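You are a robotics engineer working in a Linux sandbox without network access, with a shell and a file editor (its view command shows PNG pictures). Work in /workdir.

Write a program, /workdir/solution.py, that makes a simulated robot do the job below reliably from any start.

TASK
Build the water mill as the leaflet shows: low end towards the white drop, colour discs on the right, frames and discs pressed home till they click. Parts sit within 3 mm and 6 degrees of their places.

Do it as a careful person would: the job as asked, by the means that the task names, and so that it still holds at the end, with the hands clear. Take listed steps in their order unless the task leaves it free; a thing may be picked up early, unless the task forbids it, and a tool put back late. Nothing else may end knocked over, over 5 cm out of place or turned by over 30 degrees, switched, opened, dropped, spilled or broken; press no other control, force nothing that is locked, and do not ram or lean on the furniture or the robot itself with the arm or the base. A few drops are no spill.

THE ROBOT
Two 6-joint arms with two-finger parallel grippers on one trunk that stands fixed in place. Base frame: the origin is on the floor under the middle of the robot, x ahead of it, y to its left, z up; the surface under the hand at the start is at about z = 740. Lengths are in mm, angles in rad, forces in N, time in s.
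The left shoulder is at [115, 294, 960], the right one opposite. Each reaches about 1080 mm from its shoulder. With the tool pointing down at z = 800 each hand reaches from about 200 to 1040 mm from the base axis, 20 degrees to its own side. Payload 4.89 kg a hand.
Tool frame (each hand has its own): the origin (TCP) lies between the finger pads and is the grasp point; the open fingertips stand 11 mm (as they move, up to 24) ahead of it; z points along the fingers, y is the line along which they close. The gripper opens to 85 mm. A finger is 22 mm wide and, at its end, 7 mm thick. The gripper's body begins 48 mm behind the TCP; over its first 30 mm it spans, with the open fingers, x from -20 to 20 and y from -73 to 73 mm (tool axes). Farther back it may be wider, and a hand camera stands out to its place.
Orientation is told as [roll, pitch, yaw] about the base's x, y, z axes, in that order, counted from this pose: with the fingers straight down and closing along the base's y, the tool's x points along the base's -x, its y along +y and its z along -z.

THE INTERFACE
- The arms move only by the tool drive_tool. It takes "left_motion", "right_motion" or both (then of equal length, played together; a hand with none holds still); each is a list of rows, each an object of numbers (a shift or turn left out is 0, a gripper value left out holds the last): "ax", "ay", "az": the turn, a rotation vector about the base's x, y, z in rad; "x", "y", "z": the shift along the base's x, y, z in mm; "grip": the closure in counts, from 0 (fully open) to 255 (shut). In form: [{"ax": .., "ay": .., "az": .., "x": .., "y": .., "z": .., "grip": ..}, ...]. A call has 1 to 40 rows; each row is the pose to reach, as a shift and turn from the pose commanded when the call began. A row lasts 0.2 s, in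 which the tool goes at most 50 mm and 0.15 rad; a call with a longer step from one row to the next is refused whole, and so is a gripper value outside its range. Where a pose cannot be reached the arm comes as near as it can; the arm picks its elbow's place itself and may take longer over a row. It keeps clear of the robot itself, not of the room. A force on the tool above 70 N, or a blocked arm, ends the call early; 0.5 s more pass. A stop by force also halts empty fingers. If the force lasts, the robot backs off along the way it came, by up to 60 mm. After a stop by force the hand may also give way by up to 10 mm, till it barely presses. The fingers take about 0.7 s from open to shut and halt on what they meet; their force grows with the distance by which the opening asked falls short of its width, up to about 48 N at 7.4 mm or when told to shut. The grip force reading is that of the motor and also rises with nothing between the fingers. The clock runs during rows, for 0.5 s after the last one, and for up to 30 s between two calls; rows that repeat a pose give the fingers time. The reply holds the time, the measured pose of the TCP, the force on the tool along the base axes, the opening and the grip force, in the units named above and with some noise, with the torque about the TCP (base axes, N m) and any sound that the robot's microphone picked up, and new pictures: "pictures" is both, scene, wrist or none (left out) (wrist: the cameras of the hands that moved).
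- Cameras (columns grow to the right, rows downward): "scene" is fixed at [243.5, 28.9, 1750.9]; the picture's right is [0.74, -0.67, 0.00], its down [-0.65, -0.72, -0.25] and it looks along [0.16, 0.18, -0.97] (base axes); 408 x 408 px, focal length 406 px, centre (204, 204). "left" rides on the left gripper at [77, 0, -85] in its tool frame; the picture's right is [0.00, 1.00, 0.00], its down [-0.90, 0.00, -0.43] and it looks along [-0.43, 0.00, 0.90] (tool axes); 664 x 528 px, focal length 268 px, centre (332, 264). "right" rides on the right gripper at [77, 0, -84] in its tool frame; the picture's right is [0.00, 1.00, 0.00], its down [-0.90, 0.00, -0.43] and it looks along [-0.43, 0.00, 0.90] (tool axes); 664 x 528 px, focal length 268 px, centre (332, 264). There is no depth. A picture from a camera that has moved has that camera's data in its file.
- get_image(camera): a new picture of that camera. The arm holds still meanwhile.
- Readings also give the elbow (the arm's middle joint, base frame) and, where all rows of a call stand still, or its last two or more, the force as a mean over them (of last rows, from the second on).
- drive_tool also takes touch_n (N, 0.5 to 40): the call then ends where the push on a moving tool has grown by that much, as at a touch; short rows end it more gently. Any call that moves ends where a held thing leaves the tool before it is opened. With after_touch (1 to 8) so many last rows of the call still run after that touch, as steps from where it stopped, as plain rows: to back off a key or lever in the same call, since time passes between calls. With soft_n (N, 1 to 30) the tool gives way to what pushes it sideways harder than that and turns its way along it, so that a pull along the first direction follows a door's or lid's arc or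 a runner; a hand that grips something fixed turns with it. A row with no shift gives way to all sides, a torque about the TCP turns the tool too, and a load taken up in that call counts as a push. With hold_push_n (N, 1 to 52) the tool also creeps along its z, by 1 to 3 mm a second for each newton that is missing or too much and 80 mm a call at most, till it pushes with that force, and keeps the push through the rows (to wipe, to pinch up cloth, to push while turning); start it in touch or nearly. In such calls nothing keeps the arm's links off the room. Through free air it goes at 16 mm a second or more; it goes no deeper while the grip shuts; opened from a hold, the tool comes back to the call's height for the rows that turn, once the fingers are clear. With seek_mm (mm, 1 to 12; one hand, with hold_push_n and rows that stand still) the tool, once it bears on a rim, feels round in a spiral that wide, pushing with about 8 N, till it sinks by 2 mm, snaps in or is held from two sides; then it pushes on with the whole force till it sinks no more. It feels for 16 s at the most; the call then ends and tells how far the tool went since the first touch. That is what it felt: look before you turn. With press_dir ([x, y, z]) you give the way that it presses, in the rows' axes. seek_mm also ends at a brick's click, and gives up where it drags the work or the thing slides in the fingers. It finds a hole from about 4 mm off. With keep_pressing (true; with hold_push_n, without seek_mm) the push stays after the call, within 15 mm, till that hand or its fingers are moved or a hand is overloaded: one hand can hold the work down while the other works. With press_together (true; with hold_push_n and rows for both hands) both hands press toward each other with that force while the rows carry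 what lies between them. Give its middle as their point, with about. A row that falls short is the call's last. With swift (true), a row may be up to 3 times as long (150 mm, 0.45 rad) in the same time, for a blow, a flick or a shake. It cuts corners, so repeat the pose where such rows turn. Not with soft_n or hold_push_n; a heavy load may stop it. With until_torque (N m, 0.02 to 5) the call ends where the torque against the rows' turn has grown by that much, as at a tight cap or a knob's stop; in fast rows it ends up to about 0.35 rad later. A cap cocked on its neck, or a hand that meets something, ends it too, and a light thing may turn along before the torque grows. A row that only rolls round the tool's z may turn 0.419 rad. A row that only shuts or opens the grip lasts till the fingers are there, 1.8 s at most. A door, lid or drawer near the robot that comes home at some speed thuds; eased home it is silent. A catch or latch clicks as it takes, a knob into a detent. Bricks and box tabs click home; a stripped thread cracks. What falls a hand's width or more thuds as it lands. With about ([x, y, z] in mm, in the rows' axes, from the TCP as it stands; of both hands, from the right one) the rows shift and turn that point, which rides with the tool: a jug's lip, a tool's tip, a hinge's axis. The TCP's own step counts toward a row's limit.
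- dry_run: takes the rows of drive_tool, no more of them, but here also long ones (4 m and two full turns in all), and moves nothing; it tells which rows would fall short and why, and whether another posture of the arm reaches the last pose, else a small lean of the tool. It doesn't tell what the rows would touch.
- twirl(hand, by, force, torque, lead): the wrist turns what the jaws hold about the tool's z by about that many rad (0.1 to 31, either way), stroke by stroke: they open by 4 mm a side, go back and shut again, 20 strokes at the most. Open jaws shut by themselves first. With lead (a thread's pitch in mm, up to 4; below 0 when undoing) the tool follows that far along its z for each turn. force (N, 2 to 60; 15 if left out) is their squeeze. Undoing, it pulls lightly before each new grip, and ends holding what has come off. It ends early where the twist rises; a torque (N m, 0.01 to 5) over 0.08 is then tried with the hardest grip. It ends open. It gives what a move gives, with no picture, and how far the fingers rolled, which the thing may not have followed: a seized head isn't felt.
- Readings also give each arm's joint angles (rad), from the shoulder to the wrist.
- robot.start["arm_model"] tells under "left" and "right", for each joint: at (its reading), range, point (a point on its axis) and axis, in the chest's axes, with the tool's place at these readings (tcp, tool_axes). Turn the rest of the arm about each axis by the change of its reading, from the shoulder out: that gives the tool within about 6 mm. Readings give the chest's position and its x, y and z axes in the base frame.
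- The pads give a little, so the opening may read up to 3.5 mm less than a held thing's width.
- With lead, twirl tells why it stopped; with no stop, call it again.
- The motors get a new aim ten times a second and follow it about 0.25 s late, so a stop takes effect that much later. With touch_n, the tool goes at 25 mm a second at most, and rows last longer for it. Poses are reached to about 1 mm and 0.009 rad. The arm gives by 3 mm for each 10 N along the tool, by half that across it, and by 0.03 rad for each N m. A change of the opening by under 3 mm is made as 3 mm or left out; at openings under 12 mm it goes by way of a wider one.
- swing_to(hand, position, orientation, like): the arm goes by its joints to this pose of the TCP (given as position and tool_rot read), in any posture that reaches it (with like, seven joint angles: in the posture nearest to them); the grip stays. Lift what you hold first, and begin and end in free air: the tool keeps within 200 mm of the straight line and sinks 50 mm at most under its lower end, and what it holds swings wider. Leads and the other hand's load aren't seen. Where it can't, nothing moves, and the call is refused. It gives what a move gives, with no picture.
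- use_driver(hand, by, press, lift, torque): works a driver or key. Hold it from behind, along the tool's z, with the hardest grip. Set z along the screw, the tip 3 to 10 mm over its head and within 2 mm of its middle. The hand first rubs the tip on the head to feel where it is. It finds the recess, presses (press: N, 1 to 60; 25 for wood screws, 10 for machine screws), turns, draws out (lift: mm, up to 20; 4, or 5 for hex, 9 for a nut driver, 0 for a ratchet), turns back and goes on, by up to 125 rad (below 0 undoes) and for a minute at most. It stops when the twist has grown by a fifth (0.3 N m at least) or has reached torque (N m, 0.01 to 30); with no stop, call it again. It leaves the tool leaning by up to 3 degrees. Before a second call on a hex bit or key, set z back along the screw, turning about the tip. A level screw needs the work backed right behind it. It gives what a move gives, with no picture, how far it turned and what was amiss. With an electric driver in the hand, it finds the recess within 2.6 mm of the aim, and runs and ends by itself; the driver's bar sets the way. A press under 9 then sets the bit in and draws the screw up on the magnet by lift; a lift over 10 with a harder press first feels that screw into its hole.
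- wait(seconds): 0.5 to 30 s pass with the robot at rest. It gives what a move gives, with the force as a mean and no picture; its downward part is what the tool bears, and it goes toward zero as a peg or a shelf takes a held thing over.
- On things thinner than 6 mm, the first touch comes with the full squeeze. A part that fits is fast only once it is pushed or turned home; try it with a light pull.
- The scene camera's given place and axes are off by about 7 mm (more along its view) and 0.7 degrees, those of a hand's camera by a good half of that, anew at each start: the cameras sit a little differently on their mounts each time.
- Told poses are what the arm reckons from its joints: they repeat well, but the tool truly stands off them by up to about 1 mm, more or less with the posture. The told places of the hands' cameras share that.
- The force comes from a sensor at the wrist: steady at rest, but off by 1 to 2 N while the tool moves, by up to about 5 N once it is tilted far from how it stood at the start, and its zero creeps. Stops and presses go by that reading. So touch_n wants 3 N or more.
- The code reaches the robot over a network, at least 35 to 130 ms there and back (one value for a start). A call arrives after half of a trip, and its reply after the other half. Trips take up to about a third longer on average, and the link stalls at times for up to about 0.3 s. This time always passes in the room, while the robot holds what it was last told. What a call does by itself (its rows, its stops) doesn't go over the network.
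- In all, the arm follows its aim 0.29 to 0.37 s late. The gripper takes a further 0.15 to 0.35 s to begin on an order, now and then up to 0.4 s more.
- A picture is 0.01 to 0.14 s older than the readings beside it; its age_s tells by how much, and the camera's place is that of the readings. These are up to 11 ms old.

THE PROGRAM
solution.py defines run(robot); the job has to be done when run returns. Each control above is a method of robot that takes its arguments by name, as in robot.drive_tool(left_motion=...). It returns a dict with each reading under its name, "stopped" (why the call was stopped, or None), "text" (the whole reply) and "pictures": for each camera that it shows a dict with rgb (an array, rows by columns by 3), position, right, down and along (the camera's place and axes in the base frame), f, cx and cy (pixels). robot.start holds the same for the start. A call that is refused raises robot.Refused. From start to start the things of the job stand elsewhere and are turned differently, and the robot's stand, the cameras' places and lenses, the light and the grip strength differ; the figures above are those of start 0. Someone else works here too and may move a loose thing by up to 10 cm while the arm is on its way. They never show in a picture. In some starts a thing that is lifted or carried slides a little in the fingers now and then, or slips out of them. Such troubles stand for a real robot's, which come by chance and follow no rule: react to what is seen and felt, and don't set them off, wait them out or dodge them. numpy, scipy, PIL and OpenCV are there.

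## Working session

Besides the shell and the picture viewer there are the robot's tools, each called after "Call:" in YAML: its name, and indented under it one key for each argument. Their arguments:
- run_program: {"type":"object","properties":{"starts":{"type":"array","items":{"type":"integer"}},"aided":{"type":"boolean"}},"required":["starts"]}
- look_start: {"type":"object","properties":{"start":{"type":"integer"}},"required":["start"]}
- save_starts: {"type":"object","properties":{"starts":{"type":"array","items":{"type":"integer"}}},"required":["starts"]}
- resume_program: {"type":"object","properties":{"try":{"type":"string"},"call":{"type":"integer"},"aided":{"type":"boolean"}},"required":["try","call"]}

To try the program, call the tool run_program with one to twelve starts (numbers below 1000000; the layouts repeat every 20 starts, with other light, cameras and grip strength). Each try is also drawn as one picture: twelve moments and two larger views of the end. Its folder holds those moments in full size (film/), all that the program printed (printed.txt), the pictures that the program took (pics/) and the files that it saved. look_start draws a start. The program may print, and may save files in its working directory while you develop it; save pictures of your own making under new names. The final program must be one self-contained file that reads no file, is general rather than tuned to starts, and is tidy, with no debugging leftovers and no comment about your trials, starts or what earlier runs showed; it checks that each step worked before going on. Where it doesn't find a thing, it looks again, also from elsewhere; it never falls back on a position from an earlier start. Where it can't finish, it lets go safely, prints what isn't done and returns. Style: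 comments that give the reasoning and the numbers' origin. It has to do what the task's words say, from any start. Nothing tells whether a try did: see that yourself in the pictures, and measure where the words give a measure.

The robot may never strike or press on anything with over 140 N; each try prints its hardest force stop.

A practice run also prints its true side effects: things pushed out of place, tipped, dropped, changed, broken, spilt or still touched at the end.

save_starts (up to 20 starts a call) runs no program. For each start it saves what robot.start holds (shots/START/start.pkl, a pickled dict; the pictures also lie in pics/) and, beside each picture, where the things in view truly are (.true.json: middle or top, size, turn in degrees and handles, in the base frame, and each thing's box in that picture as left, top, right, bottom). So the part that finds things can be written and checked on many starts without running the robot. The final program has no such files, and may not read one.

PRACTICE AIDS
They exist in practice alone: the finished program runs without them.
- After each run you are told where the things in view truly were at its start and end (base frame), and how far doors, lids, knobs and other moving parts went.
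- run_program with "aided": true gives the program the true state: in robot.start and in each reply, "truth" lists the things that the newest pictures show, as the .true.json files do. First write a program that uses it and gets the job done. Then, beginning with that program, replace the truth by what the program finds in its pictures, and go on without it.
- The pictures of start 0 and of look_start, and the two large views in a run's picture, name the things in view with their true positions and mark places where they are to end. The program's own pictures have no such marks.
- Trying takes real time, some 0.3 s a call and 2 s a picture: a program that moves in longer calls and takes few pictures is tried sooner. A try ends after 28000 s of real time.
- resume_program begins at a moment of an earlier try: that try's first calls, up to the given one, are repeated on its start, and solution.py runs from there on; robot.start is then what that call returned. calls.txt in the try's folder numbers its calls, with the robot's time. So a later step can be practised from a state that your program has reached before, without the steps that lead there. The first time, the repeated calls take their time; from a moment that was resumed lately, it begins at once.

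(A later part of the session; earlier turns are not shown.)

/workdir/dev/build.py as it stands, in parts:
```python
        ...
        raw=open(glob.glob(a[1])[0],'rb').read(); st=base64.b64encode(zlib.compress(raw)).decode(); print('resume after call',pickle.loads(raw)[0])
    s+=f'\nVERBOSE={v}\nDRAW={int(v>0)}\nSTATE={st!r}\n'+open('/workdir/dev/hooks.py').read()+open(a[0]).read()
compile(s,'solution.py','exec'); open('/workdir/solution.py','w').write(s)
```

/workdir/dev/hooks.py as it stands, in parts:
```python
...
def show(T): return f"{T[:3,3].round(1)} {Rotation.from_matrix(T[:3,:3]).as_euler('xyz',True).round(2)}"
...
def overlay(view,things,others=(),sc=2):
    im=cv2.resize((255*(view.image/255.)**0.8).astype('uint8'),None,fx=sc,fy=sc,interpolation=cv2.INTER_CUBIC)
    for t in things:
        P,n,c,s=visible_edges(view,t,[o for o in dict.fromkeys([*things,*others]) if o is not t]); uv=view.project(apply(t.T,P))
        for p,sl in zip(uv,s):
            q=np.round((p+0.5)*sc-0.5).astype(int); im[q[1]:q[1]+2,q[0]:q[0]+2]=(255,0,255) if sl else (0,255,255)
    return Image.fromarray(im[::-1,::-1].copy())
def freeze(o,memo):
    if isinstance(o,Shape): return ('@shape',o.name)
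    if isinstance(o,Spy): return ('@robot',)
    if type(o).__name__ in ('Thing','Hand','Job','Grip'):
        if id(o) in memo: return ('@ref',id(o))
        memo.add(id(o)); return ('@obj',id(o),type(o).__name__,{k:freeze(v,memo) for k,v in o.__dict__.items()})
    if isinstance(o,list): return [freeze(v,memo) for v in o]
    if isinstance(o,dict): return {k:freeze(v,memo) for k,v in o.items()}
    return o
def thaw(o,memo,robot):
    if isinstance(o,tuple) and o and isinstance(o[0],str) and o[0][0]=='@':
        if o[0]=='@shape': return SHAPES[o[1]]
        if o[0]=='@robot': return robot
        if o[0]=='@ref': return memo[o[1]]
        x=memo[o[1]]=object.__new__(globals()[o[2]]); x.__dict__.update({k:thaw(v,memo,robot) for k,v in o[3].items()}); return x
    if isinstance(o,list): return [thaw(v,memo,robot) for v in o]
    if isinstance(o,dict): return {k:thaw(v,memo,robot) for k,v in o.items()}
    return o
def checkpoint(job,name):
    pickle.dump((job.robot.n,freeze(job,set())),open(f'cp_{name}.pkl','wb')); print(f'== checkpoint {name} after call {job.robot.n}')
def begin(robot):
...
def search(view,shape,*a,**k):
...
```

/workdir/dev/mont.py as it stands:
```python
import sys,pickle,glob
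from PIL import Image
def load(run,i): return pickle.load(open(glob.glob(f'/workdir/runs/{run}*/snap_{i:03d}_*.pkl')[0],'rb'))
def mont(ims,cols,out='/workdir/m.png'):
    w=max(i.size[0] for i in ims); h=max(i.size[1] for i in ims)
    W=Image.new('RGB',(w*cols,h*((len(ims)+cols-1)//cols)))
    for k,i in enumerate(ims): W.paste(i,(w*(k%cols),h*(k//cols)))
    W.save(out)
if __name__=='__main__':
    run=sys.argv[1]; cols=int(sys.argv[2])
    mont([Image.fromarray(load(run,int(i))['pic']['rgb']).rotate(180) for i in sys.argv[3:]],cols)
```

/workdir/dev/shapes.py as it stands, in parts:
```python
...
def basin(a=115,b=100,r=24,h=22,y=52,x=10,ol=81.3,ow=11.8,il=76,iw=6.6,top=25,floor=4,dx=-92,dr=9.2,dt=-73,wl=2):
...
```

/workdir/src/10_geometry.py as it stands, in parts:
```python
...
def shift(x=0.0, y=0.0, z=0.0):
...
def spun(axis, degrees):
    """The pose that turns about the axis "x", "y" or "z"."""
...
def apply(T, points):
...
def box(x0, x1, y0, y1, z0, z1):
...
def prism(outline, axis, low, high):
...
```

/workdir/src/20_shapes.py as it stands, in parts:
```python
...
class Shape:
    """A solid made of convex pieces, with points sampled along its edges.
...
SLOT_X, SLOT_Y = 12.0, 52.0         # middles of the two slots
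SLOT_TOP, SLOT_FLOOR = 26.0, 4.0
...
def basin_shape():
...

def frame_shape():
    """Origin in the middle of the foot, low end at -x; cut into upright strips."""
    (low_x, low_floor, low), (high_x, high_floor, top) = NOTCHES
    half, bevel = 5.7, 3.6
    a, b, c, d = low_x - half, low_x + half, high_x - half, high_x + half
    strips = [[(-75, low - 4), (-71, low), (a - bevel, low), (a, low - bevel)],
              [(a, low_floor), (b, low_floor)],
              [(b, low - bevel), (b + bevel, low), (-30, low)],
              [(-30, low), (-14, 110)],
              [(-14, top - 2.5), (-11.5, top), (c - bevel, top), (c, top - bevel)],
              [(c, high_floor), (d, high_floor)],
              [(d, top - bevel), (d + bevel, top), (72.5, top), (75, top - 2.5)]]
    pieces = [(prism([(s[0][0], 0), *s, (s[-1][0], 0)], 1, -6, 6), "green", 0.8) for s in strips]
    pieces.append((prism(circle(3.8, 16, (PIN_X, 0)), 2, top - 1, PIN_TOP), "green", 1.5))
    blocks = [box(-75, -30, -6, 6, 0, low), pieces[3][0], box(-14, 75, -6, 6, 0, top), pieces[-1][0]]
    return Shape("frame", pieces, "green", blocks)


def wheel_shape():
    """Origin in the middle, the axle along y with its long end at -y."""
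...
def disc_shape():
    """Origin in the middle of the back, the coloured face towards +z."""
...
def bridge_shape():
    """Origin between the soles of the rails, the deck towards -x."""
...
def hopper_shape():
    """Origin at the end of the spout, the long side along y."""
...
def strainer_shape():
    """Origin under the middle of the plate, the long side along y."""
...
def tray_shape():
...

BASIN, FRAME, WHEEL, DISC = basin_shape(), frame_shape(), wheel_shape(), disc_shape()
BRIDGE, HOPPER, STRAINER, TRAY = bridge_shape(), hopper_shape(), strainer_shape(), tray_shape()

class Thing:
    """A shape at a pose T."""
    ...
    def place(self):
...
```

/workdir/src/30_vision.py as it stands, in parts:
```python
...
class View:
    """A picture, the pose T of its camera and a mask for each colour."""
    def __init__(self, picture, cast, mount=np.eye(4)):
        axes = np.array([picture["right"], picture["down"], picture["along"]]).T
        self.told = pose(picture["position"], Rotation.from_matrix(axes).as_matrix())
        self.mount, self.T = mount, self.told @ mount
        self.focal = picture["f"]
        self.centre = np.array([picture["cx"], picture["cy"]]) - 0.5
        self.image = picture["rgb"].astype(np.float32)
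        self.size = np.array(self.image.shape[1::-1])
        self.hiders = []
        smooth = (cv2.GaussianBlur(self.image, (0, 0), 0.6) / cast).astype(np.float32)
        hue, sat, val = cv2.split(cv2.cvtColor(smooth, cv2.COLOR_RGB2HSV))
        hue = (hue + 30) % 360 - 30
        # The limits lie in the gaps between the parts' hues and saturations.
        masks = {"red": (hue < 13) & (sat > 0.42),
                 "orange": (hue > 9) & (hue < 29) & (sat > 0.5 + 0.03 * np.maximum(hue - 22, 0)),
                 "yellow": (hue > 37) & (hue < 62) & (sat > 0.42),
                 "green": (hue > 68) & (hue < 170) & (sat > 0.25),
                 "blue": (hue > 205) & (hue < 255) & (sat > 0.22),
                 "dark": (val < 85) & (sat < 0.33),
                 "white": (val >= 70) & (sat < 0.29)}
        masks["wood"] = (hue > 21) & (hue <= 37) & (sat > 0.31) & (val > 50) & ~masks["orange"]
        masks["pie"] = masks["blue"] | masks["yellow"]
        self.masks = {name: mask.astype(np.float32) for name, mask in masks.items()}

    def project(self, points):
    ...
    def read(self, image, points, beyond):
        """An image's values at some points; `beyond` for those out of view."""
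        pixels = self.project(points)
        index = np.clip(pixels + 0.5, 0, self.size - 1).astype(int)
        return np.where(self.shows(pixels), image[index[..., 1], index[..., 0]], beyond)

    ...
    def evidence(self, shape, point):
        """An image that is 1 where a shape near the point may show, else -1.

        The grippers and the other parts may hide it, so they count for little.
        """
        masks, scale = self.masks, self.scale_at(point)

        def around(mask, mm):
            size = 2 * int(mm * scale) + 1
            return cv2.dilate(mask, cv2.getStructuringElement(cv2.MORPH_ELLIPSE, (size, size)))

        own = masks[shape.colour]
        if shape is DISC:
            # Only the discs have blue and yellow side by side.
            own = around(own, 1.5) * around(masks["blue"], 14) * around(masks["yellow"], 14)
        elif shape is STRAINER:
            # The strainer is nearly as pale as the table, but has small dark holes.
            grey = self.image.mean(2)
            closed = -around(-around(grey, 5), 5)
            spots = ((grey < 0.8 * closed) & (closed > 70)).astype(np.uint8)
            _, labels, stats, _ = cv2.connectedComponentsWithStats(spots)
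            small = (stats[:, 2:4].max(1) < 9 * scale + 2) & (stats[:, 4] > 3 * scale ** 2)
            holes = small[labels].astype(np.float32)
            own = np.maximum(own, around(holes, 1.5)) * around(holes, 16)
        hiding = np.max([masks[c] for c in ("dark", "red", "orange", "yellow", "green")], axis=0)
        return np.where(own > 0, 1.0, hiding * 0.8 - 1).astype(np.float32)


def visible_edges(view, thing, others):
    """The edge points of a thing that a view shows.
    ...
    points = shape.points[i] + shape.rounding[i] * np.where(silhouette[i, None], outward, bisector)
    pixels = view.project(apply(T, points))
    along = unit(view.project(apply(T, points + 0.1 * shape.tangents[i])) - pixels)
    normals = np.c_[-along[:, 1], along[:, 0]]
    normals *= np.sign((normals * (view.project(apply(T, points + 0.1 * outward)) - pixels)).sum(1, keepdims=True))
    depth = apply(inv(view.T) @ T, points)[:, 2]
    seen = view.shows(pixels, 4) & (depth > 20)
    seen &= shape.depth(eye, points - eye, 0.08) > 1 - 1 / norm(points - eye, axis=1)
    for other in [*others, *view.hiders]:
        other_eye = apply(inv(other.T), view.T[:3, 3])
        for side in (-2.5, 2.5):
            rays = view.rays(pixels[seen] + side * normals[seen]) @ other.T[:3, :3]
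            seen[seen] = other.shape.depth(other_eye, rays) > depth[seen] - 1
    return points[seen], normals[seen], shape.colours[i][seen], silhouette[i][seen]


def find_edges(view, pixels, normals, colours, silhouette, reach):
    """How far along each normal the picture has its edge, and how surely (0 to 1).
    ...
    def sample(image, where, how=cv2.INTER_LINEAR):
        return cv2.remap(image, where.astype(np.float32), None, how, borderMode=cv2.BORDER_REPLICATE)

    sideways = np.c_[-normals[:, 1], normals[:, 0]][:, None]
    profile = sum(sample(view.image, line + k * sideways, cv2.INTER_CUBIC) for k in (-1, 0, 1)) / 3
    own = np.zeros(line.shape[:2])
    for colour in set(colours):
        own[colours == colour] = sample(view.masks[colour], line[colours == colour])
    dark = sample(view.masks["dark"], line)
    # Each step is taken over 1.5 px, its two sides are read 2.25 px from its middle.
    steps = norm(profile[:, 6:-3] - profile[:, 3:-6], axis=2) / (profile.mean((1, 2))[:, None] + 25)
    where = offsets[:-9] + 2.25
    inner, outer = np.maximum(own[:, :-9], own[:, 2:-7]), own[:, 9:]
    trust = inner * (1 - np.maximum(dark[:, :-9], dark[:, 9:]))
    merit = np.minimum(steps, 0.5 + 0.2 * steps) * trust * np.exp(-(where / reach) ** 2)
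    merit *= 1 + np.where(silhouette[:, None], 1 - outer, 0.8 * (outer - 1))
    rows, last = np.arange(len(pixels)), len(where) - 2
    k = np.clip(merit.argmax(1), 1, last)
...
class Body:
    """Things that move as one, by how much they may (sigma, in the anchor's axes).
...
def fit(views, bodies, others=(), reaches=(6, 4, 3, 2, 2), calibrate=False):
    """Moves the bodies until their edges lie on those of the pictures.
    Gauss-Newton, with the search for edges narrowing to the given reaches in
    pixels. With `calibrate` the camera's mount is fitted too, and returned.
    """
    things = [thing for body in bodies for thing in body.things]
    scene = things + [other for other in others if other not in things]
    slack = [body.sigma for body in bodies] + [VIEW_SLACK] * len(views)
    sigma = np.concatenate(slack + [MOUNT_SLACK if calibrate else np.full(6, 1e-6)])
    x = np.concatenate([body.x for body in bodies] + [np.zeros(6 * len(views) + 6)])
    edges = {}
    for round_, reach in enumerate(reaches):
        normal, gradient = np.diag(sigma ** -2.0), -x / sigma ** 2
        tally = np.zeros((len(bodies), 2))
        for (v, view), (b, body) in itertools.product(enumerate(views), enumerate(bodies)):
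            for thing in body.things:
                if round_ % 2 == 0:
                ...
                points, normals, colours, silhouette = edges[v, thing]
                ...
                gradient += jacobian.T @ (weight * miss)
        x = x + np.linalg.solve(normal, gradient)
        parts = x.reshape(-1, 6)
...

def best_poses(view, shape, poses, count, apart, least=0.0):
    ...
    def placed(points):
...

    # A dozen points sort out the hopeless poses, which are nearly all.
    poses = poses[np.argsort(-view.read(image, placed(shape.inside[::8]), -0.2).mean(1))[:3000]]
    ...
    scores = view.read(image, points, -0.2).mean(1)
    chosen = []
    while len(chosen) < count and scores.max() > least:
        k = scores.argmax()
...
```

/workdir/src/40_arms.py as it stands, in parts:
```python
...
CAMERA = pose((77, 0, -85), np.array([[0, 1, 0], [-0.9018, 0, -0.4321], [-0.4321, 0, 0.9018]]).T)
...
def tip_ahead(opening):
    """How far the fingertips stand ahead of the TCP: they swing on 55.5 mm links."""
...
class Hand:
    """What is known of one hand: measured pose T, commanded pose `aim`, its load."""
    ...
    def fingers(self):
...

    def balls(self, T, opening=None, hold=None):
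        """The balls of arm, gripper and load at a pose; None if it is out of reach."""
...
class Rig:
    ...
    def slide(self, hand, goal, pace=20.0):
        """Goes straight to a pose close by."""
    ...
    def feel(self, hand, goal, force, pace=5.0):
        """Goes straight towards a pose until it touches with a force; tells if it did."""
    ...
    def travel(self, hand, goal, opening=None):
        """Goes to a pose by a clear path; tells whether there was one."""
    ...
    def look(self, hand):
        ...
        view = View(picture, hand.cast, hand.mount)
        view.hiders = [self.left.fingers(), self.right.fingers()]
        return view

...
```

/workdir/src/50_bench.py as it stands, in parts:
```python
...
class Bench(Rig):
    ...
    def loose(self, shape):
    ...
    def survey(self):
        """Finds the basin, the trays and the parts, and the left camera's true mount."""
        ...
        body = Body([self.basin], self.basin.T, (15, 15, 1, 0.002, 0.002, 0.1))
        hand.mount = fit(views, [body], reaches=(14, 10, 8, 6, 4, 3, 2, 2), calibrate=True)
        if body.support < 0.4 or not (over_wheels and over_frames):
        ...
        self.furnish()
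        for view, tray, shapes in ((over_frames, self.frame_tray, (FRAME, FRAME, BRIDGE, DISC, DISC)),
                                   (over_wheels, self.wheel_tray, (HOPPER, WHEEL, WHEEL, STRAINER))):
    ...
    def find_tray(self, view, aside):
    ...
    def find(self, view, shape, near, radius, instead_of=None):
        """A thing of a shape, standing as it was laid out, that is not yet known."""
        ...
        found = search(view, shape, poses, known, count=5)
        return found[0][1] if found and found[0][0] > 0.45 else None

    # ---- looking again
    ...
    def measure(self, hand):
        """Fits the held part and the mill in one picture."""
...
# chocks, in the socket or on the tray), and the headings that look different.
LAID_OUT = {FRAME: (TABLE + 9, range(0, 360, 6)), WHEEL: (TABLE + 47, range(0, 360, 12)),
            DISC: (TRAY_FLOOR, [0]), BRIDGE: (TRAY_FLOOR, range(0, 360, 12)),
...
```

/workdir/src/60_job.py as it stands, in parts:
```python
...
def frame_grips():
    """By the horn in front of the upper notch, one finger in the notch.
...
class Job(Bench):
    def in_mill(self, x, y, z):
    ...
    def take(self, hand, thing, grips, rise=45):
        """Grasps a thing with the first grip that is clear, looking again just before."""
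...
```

Call:
run_program:
  starts: [0]

```text
start 0: the program crashed; ended at 16 s after 15 calls; force stops 0; side effects: none; picture: runs/006_start0/film.png
truly, at the start (base frame, mm): mill basin middle [511.0, 165.0, 753.0], turned -91.0 degrees; paddle wheel middle [603.0, -105.0, 787.0], turned 93.0 degrees; paddle wheel middle [503.0, -104.0, 787.0], turned 93.0 degrees; yellow bridge middle [536.0, 365.0, 773.0], turned 4.0 degrees; orange hopper middle [408.0, -29.0, 784.0], turned -91.0 degrees; hopper strainer middle [408.0, -159.0, 763.0], turned -88.0 degrees; side frame middle [529.0, 521.0, 836.0], turned -86.0 degrees; colour disc middle [389.0, 476.0, 753.0], turned -61.0 degrees; side frame middle [532.0, 464.0, 836.0], turned -86.0 degrees; colour disc middle [396.0, 376.0, 753.0], turned -36.0 degrees; frame tray middle [488.0, 426.0, 752.0], turned -86.0 degrees; wheel tray middle [512.0, -96.0, 753.0], turned -91.0 degrees; water mill leaflet middle [824.0, 190.0, 873.0], turned -92.0 degrees
truly, at the end (base frame, mm): mill basin middle [511.0, 165.0, 753.0], turned -91.0 degrees; paddle wheel middle [603.0, -105.0, 787.0], turned 93.0 degrees; paddle wheel middle [503.0, -104.0, 787.0], turned 93.0 degrees; yellow bridge middle [536.0, 365.0, 773.0], turned 4.0 degrees; orange hopper middle [408.0, -29.0, 784.0], turned -91.0 degrees; hopper strainer middle [408.0, -159.0, 763.0], turned -88.0 degrees; side frame middle [529.0, 521.0, 836.0], turned -86.0 degrees; colour disc middle [389.0, 476.0, 753.0], turned -61.0 degrees; side frame middle [532.0, 464.0, 836.0], turned -86.0 degrees; colour disc middle [396.0, 376.0, 753.0], turned -36.0 degrees; mini oven door middle [527.0, -561.0, 1053.0], turned to -0.0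 degrees (shut 0.0, open 88.0); water mill leaflet middle [824.0, 190.0, 873.0], turned -92.0 degrees; frame tray middle [488.0, 426.0, 752.0], turned -86.0 degrees; wheel tray middle [512.0, -96.0, 753.0], turned -91.0 degrees
truly, parts that move: mini oven door turns from 0 (shut) to 88 (open) degrees: -0 at the start, -0 to -0 on the way, -0 at the end
)]
#7 dry every row is in reach
#8 t9.9 l 6r  p[414.2, 63.6, 1072.8] F[1.1, 1.0, 1.0] M[-0.12, 0.17, -0.07] o85.2  
#9 look left
#10 dry every row is in reach
#11 t13.4 l 12r  p[471.7, 128.7, 910.1] F[0.8, 1.1, 1.2] M[-0.19, 0.13, -0.04] o85.2  
#12 look left
#13 dry every row is in reach
#14 t15.8 l 7r  p[510.4, 197.7, 1052.7] F[0.1, 1.2, -0.3] M[-0.16, 0.01, 0.0] o85.2  
#15 look left
   fit basin sup 0.95 n 2206 dx [ 2.61 -0.81 -0.19] [ 0.09 -0.09 -0.32] -> [512.6 165.2 739.8] [ 0.09 -0.09 -1.1 ]
   mount [ 1.7 -1.6  9.3] [ 0.26 -0.46  0.04]
   search tray [(0.69, [491.0, 428.0, 738.0], 4), (0.6, [491.0, 425.0, 738.0], 4), (0.56, [490.0, 425.0, 739.0], 5)]
   search tray [(0.61, [514.0, -96.0, 738.0], -1), (0.57, [513.0, -95.0, 738.0], -1), (0.5, [512.0, -95.0, 738.0], -1)]
   search frame [(0.43, [567.0, 525.0, 749.0], -59), (0.33, [592.0, 528.0, 749.0], -83), (0.3, [599.0, 538.0, 749.0], -125)]
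   search frame [(0.43, [567.0, 525.0, 749.0], -59), (0.33, [592.0, 528.0, 749.0], -83), (0.3, [599.0, 538.0, 749.0], -125)]
   search bridge [(0.96, [539.0, 366.0, 745.0], 93), (0.96, [539.0, 366.0, 745.0], 93), (0.96, [539.0, 366.0, 745.0], 93)]
   search disc []
   search disc []
   search hopper [(1.0, [409.0, -29.0, 747.0], -1), (0.99, [409.0, -29.0, 748.0], -1), (0.99, [409.0, -29.0, 748.0], 179)]
   search wheel [(0.85, [506.0, -96.0, 787.0], -1), (0.4, [505.0, -95.0, 787.0], -115), (0.37, [604.0, -96.0, 787.0], -119)]
   search wheel [(0.72, [606.0, -98.0, 787.0], 179), (0.39, [607.0, -97.0, 787.0], -77), (0.36, [604.0, -96.0, 787.0], -119)]
   search strainer [(0.97, [409.0, -159.0, 745.0], 2), (0.97, [409.0, -159.0, 745.0], 2), (0.97, [409.0, -159.0, 745.0], -178)]
basin [512.6 165.2 739.8] [ 0.09 -0.09 -1.1 ]
tray [490.6 428.3 737.8] [-0.16 -0.07  3.58]
tray [513.8 -95.7 738.1] [ 0.47  0.15 -0.85]
bridge [539.1 366.3 745.3] [-0.05 -0.11 93.31]
hopper [408.9 -28.8 747.5] [ 0.02  0.07 -1.06]
wheel [505.6 -95.9 786.6] [ 0.11 -0.   -0.73]
wheel [606.1 -97.6 786.7] [ -0.06   0.01 179.44]
strainer [ 408.8 -158.6  745.3] [-0.07 -0.    2.25]
== checkpoint surveyed after call 15
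Traceback (most recent call last):
  File "solution.py", line 1239, in run
    f=min(j.loose(FRAME),key=lambda t:t.place[1])
ValueError: min() iterable argument is empty
```

```bash
cd /workdir; head -12 runs/006_start0/printed.txt | cut -c1-900; ls runs/006_start0 runs/006_start0/pics; cat runs/006_start0/calls.txt; wc -l src/*; python3 -c "
from PIL import Image; im=Image.open('runs/006_start0/fit_015.jpg'); im.resize((996,792)).save('m.png')"
```

```text
#1 dry left hand would fall short: row 2 (row 2: joint 3 at its end (1 is at the shoulder); short by 419.0 mm and 0.0 rad; no clear posture reaches the last pose from here)
{'stopped': None, 'text': 'left hand would fall short: row 2 (row 2: joint 3 at its end (1 is at the shoulder); short by 419.0 mm and 0.0 rad; no clear posture reaches the last pose from here)', 'left hand would fall short': 'row 2 (row 2: joint 3 at its end (1 is at the shoulder); short by 419.0 mm and 0.0 rad; no clear posture reaches the last pose from here)', 'pictures': {}}
#2 dry every row is in reach
#3 t5.0 r 18r  p[289.8, -379.9, 1120.1] F[1.0, -0.2, 0.1] M[0.03, 0.15, 0.01] o85.2  
#4 dry every row is in reach
#5 t7.5 l 8r  p[460.9, 139.5, 982.3] F[0.5, 1.3, 0.4] M[-0.21, 0.07, -0.03] o85.2  
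#6 look left
   search basin [(0.85, [510.0, 166.0, 749.0], 179)]
#7 dry every row is in reach
#8 t9.9 l 6r  p[414.2, 63.6, 1072.8] F[1.1, 1.0, 1.0] M[-0.12, 0.17, -0.07] o85.2  
#9 look left
#10 dry every row is in reach
runs/006_start0:
calls.txt
cp_surveyed.pkl
film
film.png
fit_015.jpg
pics
printed.txt
solution.py
view_006.pkl
view_009.pkl
view_012.pkl
view_015.pkl

runs/006_start0/pics:
000_left.json
000_left.png
000_right.json
000_right.png
000_scene.json
000_scene.png
007_left.json
007_left.png
010_left.json
010_left.png
014_left.json
014_left.png
018_left.json
018_left.png
1 0.2 s dry_run
2 0.7 s dry_run
3 5.0 s drive_tool
4 5.1 s dry_run
5 7.5 s drive_tool
6 7.6 s get_image
7 8.0 s dry_run
8 9.9 s drive_tool
9 10.0 s get_image
10 10.2 s dry_run
11 13.4 s drive_tool
12 13.5 s get_image
13 13.6 s dry_run
14 15.8 s drive_tool
15 15.9 s get_image
  110 src/10_geometry.py
  210 src/20_shapes.py
  281 src/30_vision.py
  323 src/40_arms.py
  178 src/50_bench.py
   52 src/60_job.py
 1154 total
```

View /workdir/m.png

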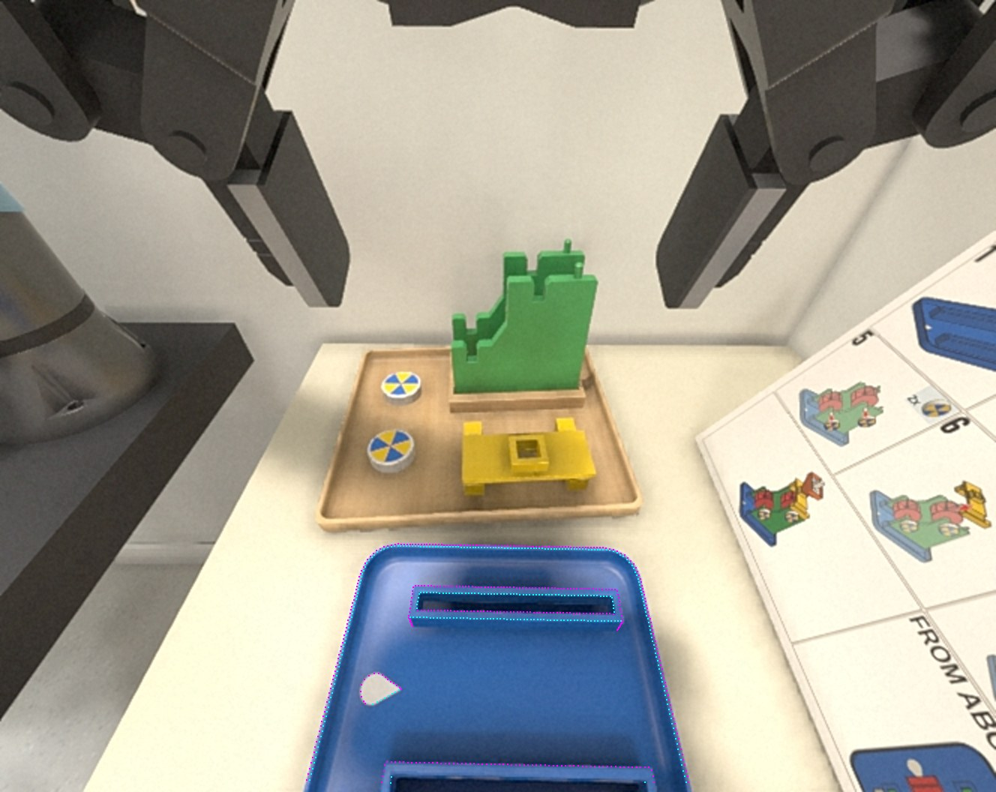

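```bash
cd /workdir; cat >> dev/lib.py <<'E'
_h=open('/workdir/dev/hooks.py').read()
SHAPES={s.name:s for s in (BASIN,FRAME,WHEEL,DISC,BRIDGE,HOPPER,STRAINER,TRAY)}
class Spy: pass
exec(_h[_h.index('def freeze'):_h.index('def checkpoint')])
def runpath(run,st=None): return glob.glob(f'/workdir/runs/{int(run):03d}_start*')[0]
def getview(run,n):
    pic,name,st,truth=pickle.load(open(f'{runpath(run)}/view_{n:03d}.pkl','rb')); j=thaw(st,{},None); h=getattr(j,name)
    v=View(pic,h.cast,h.mount); v.hiders=[j.left.fingers(),j.right.fingers()]; return v,j,h
def getcp(run,name): return thaw(pickle.load(open(f'{runpath(run)}/cp_{name}.pkl','rb'))[1],{},None)
np.set_printoptions(suppress=True,linewidth=200)
E
cat > dev/t4.py <<'E'
from lib import *
j=getcp(6,'surveyed'); ims=[]
for n in (15,12):
    v,_,h=getview(6,n); v.T=v.told@j.left.mount; v.hiders=[]
    o=h.opening; tip=tip_ahead(o)
    F=Shape('fingers',[(box(-11,11,s*o/2,s*(o/2+7),tip-37.5,tip),'dark',0.3) for s in(-1,1)],'dark',spacing=1)
    ims.append(overlay(v,[Thing(F,h.T)],4).crop((500,350,1050,900))); ims.append(overlay(v,[Thing(F,h.T)],4).crop((1650,350,2200,900)))
mont(ims[:2],2)
v,_,h=getview(6,15)
uv=v.project([[389,476,761],[396,376,761]]).round().astype(int)
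hsv=cv2.cvtColor((cv2.GaussianBlur(v.image,(0,0),.6)/h.cast).astype('f'),cv2.COLOR_RGB2HSV)
for u,w in uv: print(hsv[w+1,u-12:u+13,0].round(),hsv[w+1,u-12:u+13,1].round(2),hsv[w+4,u-12:u+13,0].round(),hsv[w+4,u-12:u+13,1].round(2),sep='\n')
E
python3 dev/t4.py
```

```text
[ 31.  38.  53.  55.  55.  55.  55.  55.  56.  56.  54.  52.  50. 226. 224. 187.  55.  55.  56.  56.  56.  56.  55.  55.  54.]
[0.31 0.18 0.19 0.34 0.5  0.6  0.66 0.69 0.69 0.67 0.58 0.39 0.12 0.18 0.23 0.03 0.23 0.44 0.6  0.69 0.74 0.74 0.72 0.62 0.43]
[ 28. 274. 227. 222. 220. 219. 218. 219. 219. 221. 223.  45.  47.  47.  49. 219. 219. 217. 216. 215. 215. 216. 218. 235.  22.]
[0.22 0.03 0.21 0.45 0.55 0.57 0.58 0.56 0.5  0.38 0.11 0.21 0.33 0.31 0.15 0.19 0.42 0.49 0.5  0.49 0.46 0.41 0.28 0.07 0.1 ]
[ 40.  43.  45.  45.  45.  45.  45.  45.  44.  42.  39.  30. 351. 350.  25.  34.  37.  40.  38. 238. 223. 221. 220. 219. 219.]
[0.41 0.62 0.79 0.86 0.89 0.89 0.88 0.84 0.76 0.62 0.45 0.24 0.09 0.11 0.22 0.33 0.36 0.31 0.16 0.05 0.24 0.42 0.54 0.61 0.64]
[ 41.  43.  43.  43.  44.  43.  41.  39.  35. 352. 254. 298.  29.  37.  40.  39.  37. 224. 220. 218. 218. 217. 216. 216. 218.]
[0.47 0.64 0.69 0.68 0.63 0.55 0.44 0.34 0.21 0.04 0.09 0.06 0.25 0.42 0.5  0.42 0.23 0.16 0.48 0.64 0.71 0.73 0.72 0.71 0.63]
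```

View /workdir/m.png

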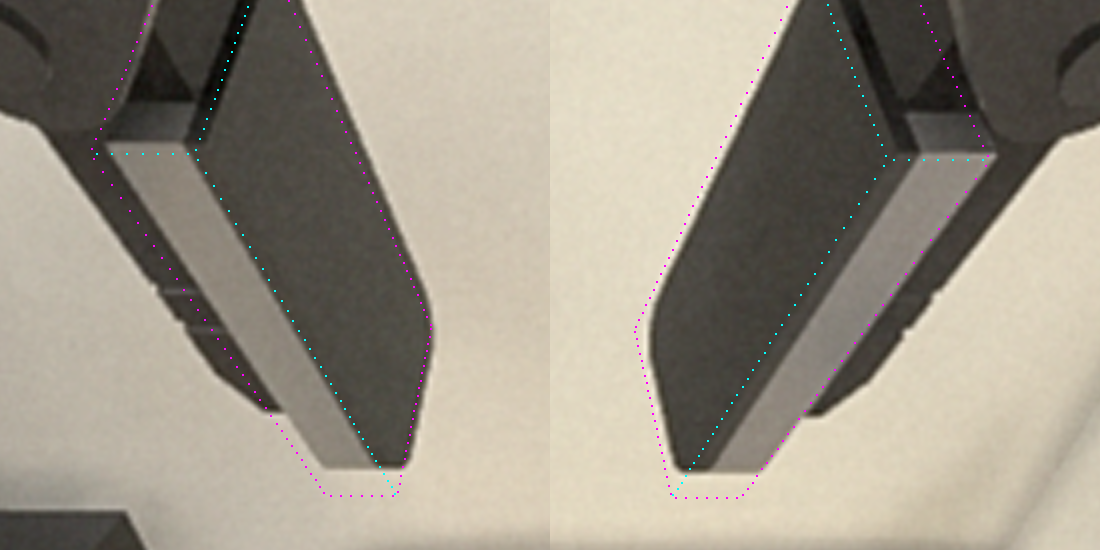

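```bash
cd /workdir; python3 - <<'E'
s=open('src/30_vision.py').read()
s=s.replace('''        self.hiders = []
        smooth''','''        self.hiders, self.pads = [], None
        smooth''')
s=s.replace('''"dark": (val < 85) & (sat < 0.33),
                 "white": (val >= 70) & (sat < 0.29)}''','''"dark": (val < 0.48 * light) & (sat < 0.33),
                 "white": (val > 0.42 * light) & (sat < 0.29)}''')
s=s.replace('''        hue = (hue + 30) % 360 - 30
''','''        hue, light = (hue + 30) % 360 - 30, np.percentile(val, 75)
''')
s=s.replace('''            own = around(own, 1.5) * around(masks["blue"], 14) * around(masks["yellow"], 14)''','''            own = around(own, 2 + 1 / scale) * around(masks["blue"], 22) * around(masks["yellow"], 22)''')
s=s.replace('''    for other in [*others, *view.hiders]:''','''    for other in others:''')
s=s.replace('''    dark = sample(view.masks["dark"], line)
''','''    dark = sample(view.masks["dark"], line) * (colours != "dark")[:, None]
''')
a=s.index('    edges = {}\n'); b=s.index('        x = x + np.linalg.solve')
s=s[:a]+'''    sightings = [(v, b, thing) for v in range(len(views)) for b, body in enumerate(bodies) for thing in body.things]
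    if calibrate:   # the hand's own pads stand at a known place, close to the camera
        sightings += [(v, None, view.pads) for v, view in enumerate(views)]
    edges = {}
    for round_, reach in enumerate(reaches):
        normal, gradient = np.diag(sigma ** -2.0), -x / sigma ** 2
        tally = np.zeros((len(bodies), 2))
        for v, b, thing in sightings:
            view = views[v]
            if round_ % 2 == 0:
                hiders = [] if b is None else [t for t in scene if t is not thing] + view.hiders
                edges[v, thing] = visible_edges(view, thing, hiders)
            points, normals, colours, silhouette = edges[v, thing]
            if len(points) < 5:
                continue
            world = apply(thing.T, points)
            seen = apply(inv(view.T), world)
            wide = reach * (2 if b is None and reach > 4 else 1)
            miss, sure = find_edges(view, view.project(world), normals, colours, silhouette, wide)
            slope = view.focal / seen[:, 2:] * np.c_[normals, -(normals * seen[:, :2]).sum(1) / seen[:, 2]]
            jacobian = np.zeros((len(points), len(x)))
            jacobian[:, 6 * (len(bodies) + v):][:, :6] = jacobian[:, -6:] = -np.c_[slope, np.cross(seen, slope)]
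            if b is not None:
                body = bodies[b]
                slope = slope @ view.T[:3, :3].T @ body.anchor[:3, :3]
                lever = apply(inv(body.anchor), world) - body.x[:3]
                jacobian[:, 6 * b:6 * b + 6] = np.c_[slope, np.cross(lever, slope)]
                tally[b] += ((sure > 0.2) & (np.abs(miss) < 1.2))[silhouette].sum(), silhouette.sum()
            weight = sure / (1 + (miss / (0.3 * wide)) ** 2)
            normal += jacobian.T @ (jacobian * weight[:, None])
            gradient += jacobian.T @ (weight * miss)
'''+s[b:]
a=s.index('    # A dozen points'); b=s.index('    chosen = []')
s=s[:a]+'''    def rate(points):
        # Among poses that lie within the colour, the one that fills most of it wins.
        pixels = view.project(points)
        u, v = (pixels - pixels.mean(1, keepdims=True)).transpose(2, 0, 1)
        area = np.sqrt(np.abs((u * u).mean(1) * (v * v).mean(1) - (u * v).mean(1) ** 2))
        within = view.read(image, points, -0.2).mean(1)
        return within, np.where(within > least, within * np.sqrt(area), -1)

    # Every fifth point is enough to sort out the hopeless poses, which are nearly all.
    poses = poses[np.argsort(-rate(placed(shape.inside[::5]))[1])[:3000]]
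    points = placed(shape.inside)
    scores = rate(points)[1]
'''+s[b:]
s=s.replace("scores.max() > least:","scores.max() > 0:").replace("return within, np.where(","return np.where(").replace("rate(placed(shape.inside[::5]))[1]","rate(placed(shape.inside[::5]))").replace("rate(points)[1]","rate(points)")
open('src/30_vision.py','w').write(s)
s=open('src/40_arms.py').read()
s=s.replace('''    def balls(self, T, opening=None''','''    def pads(self):
        """The dark inner faces of the fingers, 22 mm wide; their roots are left out."""
        tip, pieces = tip_ahead(self.opening), []
        for y in (-self.opening / 2, self.opening / 2):
            pieces += [(box(-11, 11, y, y + 0.1 * np.sign(y), tip - 32, tip), "dark", 0),
                       (box(-12, 12, y - 1, y + 1, tip - 40, tip - 30), None, 0)]
        return Thing(Shape("pads", pieces, "dark", spacing=1.0), self.T)

    def balls(self, T, opening=None''')
s=s.replace('''        view.hiders = [self.left.fingers(), self.right.fingers()]
''','''        view.hiders, view.pads = [self.left.fingers(), self.right.fingers()], hand.pads()
''')
open('src/40_arms.py','w').write(s)
s=open('dev/lib.py').read()
s=s.replace("v.hiders=[j.left.fingers(),j.right.fingers()];","v.hiders=[j.left.fingers(),j.right.fingers()]; v.pads=h.pads();").replace("if o is not t]); uv","if o is not t]+(view.hiders if t.shape.name!='pads' else [])); uv")
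open('dev/lib.py','w').write(s)
s=open('dev/hooks.py').read()
s=s.replace("if o is not t]); uv","if o is not t]+view.hiders); uv")
open('dev/hooks.py','w').write(s)
E
cat > dev/t4.py <<'E'
from lib import *
vs=[getview(6,n)[0] for n in (6,9,12,15)]; _,j,h=getview(6,15)
body = Body([j.basin], j.basin.T, (15, 15, 1, 0.002, 0.002, 0.1)); t0=time.time()
m = fit(vs, [body], reaches=(14, 10, 8, 6, 6, 4, 3, 2, 2), calibrate=True); print(time.time()-t0)
print(show(m),show(j.basin.T),body.support)
for v in vs: print(show(inv(v.told@m)@v.T)); v.mount=m; v.T=v.told@m
v=vs[-1]; im=overlay(v,[v.pads],4); mont([im.crop((500,350,1050,900)),im.crop((1650,350,2200,900))],2)
j.frame_tray=j.find_tray(v,265); print(show(j.frame_tray.T))
for sh in (FRAME,FRAME,BRIDGE,DISC,DISC):
    t0=time.time(); t=j.find(v,sh,j.frame_tray.place,210); print(sh.name,t and show(t.T),round(time.time()-t0,1))
    if t: j.things.append(t)
E
python3 dev/t4.py
```

```text
0.6209526062011719
[ 0.8 -0.4 10.8] [ 0.42  0.04 -0.47] [513.  166.5 739.3] [ 0.01 -0.04 -0.4 ] 0.9328743545611016
[-0.2 -0.1 -0.1] [ 0.02  0.02 -0.01]
[0.  0.1 0.2] [-0.03 -0.04  0.01]
[-0.1 -0.   0.5] [ 0.06  0.03 -0.01]
[ 0.2 -0.  -0.5] [-0.04 -0.01 -0.  ]
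[488.1 424.1 737.5] [0.05 0.03 4.14]
frame [531.9 476.7 749.6] [ 0.22 -0.03  2.24] 1.3
frame [527.8 522.9 748.7] [-0.   -0.06  4.2 ] 1.1
bridge [536.8 367.3 745.1] [-0.05 -0.07 94.07] 0.7
disc [395.8 376.4 745. ] [-0.   -0.01 -5.59] 0.2
disc [388.5 475.7 745. ] [ 0.   -0.01  3.72] 0.2
```

View /workdir/m.png

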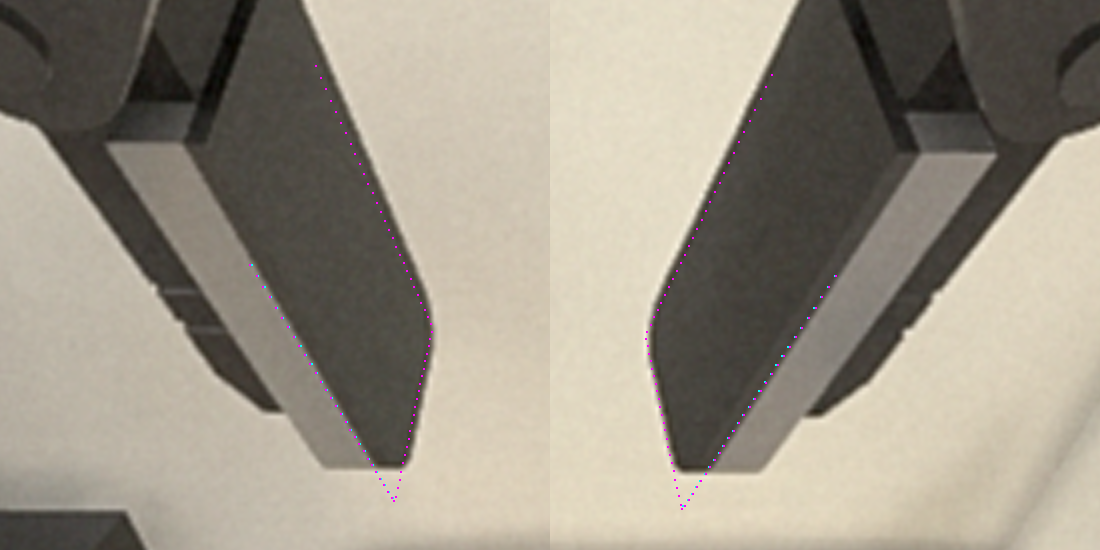

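```bash
cd /workdir; cat > dev/t5.py <<'E'
from lib import *
fx=pickle.load(open('dev/fix0.pkl','rb')); print({k:show(v) for k,v in fx.items()})
v,j,h=getview(6,15); v.T=v.told@fx['left']; v.hiders=[]
print(show(inv(h.T)@v.told)); print(show(CAMERA))
o=h.opening; tip=tip_ahead(o)
F=Shape('pads',[(box(-11,11,s*o/2,s*(o/2+7),tip-37.5,tip),'dark',0.3) for s in(-1,1)],'dark',spacing=1)
im=overlay(v,[Thing(F,h.T)],4); ims=[im.crop((500,350,1050,900)),im.crop((1650,350,2200,900))]
d=load('004',5); v=View(d['pic'],h.cast,fx['left']); hh=Hand('left',{**d['state'],'pictures':{'left':d['pic']}}); o=hh.opening; tip=tip_ahead(o)
F=Shape('pads',[(box(-11,11,s*o/2,s*(o/2+7),tip-37.5,tip),'dark',0.3) for s in(-1,1)],'dark',spacing=1)
ims.append(overlay(v,[Thing(F,hh.T)],4).crop((1050,400,1600,950)))
mont(ims,3)
E
python3 dev/t5.py
```

```text
{'left': '[ 2.1 -2.9 10.1] [ 0.09 -0.38 -0.24]', 'right': '[-1.3  2.3  4.7] [-0.04  0.03  0.22]'}
[ 76.3   0.1 -83.9] [-25.46  -0.05  89.97]
[ 77.   0. -85.] [-25.6   0.   90. ]
```

View /workdir/m.png

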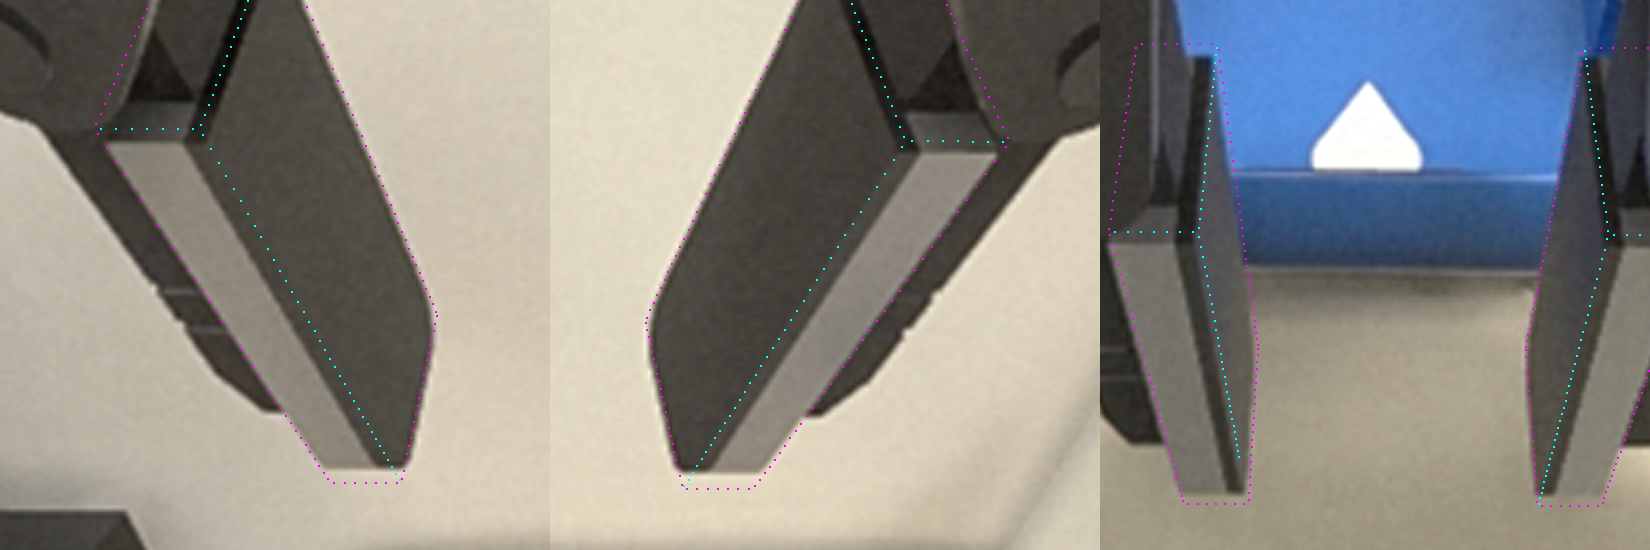

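```bash
cd /workdir; python3 - <<'E'
s=open('src/40_arms.py').read()
a=s.index('    def pads(self):'); b=s.index('    def balls(self')
s=s[:a]+'''    def pads(self):
        """The dark inner faces of the fingers; only their far and end edges show sharply."""
        tip, pieces = tip_ahead(self.opening), []
        outline = [(-11, tip - 32), (-11, tip - 2.5), (-8.5, tip), (8, tip), (8, tip - 32)]
        for y in (-self.opening / 2, self.opening / 2):
            pieces += [(prism(outline, 1, y, y + 0.1 * np.sign(y)), "dark", 0),
                       (box(7, 9, y - 0.5, y + 0.5, tip - 33, tip + 1), None, 0),
                       (box(-12, 9, y - 0.5, y + 0.5, tip - 33, tip - 31), None, 0)]
        return Thing(Shape("pads", pieces, "dark", spacing=1.0), self.T)

'''+s[b:]
open('src/40_arms.py','w').write(s)
E
python3 dev/t4.py
```

```text
0.3996241092681885
[ 1.5 -1.8 10.4] [ 0.28 -0.24 -0.27] [512.7 165.7 738.8] [ 0.03 -0.12 -0.73] 0.929801894918174
[-0.3 -0.1  0. ] [-0.    0.02  0.02]
[0.1 0.4 0.2] [ 0.01 -0.07 -0.04]
[ 0.1 -0.1  0.5] [ 0.03  0.01 -0.03]
[ 0.2 -0.1 -0.7] [-0.04  0.04  0.04]
[489.7 423.6 737.5] [0.08 0.04 3.81]
frame [534.2 476.  749.7] [ 0.21 -0.05  1.74] 1.0
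frame [529.8 522.5 748.7] [ 0.01 -0.07  3.88] 0.7
bridge [537.9 366.6 745.1] [-0.06 -0.1  93.72] 0.5
disc [397.1 376.4 745. ] [-0.   -0.   -4.82] 0.2
disc [390.2 476.  745. ] [ 0.   -0.01  2.87] 0.1
```

```bash
cd /workdir; python3 - <<'E'
s=open('src/20_shapes.py').read()
s=s.replace('''def frame_shape():
    """Origin in the middle of the foot, low end at -x; cut into upright strips."""''','''def frame_shape(racked=False):
    """Origin in the middle of the foot, low end at -x; cut into upright strips."""''')
s=s.replace('''pieces[-1][0]]
    return Shape("frame"''','''pieces[-1][0]]
    if racked:  # the wooden rack hides the foot
        pieces.append((box(-80, 80, -12, 12, 0, 14), None, 0))
    return Shape("frame"''')
s=s.replace('''BASIN, FRAME, WHEEL, DISC = basin_shape(), frame_shape(), wheel_shape(), disc_shape()
BRIDGE, HOPPER, STRAINER, TRAY = bridge_shape(), hopper_shape(), strainer_shape(), tray_shape()''','''BASIN, FRAME, RACKED_FRAME = basin_shape(), frame_shape(), frame_shape(racked=True)
WHEEL, DISC, BRIDGE = wheel_shape(), disc_shape(), bridge_shape()
HOPPER, STRAINER, TRAY = hopper_shape(), strainer_shape(), tray_shape()''')
open('src/20_shapes.py','w').write(s)
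s=open('src/50_bench.py').read()
s=s.replace("(FRAME, FRAME, BRIDGE","(RACKED_FRAME, RACKED_FRAME, BRIDGE").replace("LAID_OUT = {FRAME:","LAID_OUT = {RACKED_FRAME:")
s=s.replace("(15, 15, 1, 0.002, 0.002, 0.1)","(15, 15, 0.4, 0.002, 0.002, 0.1)").replace("(14, 10, 8, 6, 4, 3, 2, 2)","(14, 10, 8, 6, 6, 4, 3, 2, 2)")
s=s.replace('''        return found[0][1] if found and found[0][0] > 0.45 else None
''','''        if found and shape is WHEEL:    # only the white axle tells its two ends apart
            ways = np.array([found[0][1].T @ spun("z", half_turn) for half_turn in (0, 180)])
            found = search(view, shape, ways, known, count=2)
        return found[0][1] if found and found[0][0] > 0.45 else None
''')
open('src/50_bench.py','w').write(s)
for f in('dev/hooks.py','dev/lib.py'):
    s=open(f).read()
    s=s.replace("SHAPES={s.name:s for s in (BASIN,FRAME,WHEEL,DISC,BRIDGE,HOPPER,STRAINER,TRAY)}","SHAPES={k:s for k,s in list(globals().items()) if isinstance(s,Shape)}").replace("('@shape',o.name)","('@shape',[k for k,s in SHAPES.items() if s is o][0])").replace("SHAPES[o[1]]","SHAPES.get(o[1]) or SHAPES[o[1].upper()]")
    open(f,'w').write(s)
E
sed -i 's/(FRAME,FRAME/(RACKED_FRAME,RACKED_FRAME/' dev/t4.py; python3 dev/t4.py | tail -5
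cat > dev/x1.py <<'E'
def run(robot):
    j=begin(robot); h=j.left
    j.survey()
    for t in j.things: print(t.shape.name,show(t.T))
    checkpoint(j,'surveyed')
    f=min(j.loose(RACKED_FRAME),key=lambda t:t.place[1])
    j.take(h,f,frame_grips()); f.shape=FRAME
    j.slide(h,shift(z=45)@h.aim,10)
    goal=lambda: j.in_mill(SLOT_X,SLOT_Y,SLOT_FLOOR)@inv(h.hold)
    print(j.travel(h,shift(z=22+20)@goal()))
    j.measure(h)
    j.slide(h,shift(z=22+4)@goal())
    j.measure(h)
    checkpoint(j,'over')
    rel=lambda: print('   rel',show(inv(j.in_mill(SLOT_X,SLOT_Y,SLOT_FLOOR))@f.T))
    rel(); j.slide(h,shift(z=22+2)@goal()); rel()
    j.feel(h,goal(),5,1); rel()
    j.measure(h); rel()
    checkpoint(j,'touch')
E
python3 dev/build.py dev/x1.py
```

```text
frame [532.8 471.4 749.2] [-0.03 -0.01 -3.63] 1.1
frame [529.8 522.6 748.7] [-0.   -0.06  3.99] 0.8
bridge [537.9 366.6 745.1] [-0.06 -0.1  93.72] 0.6
disc [397.1 376.4 745. ] [-0.   -0.   -4.82] 0.2
disc [390.2 476.  745. ] [ 0.   -0.01  2.87] 0.2
```

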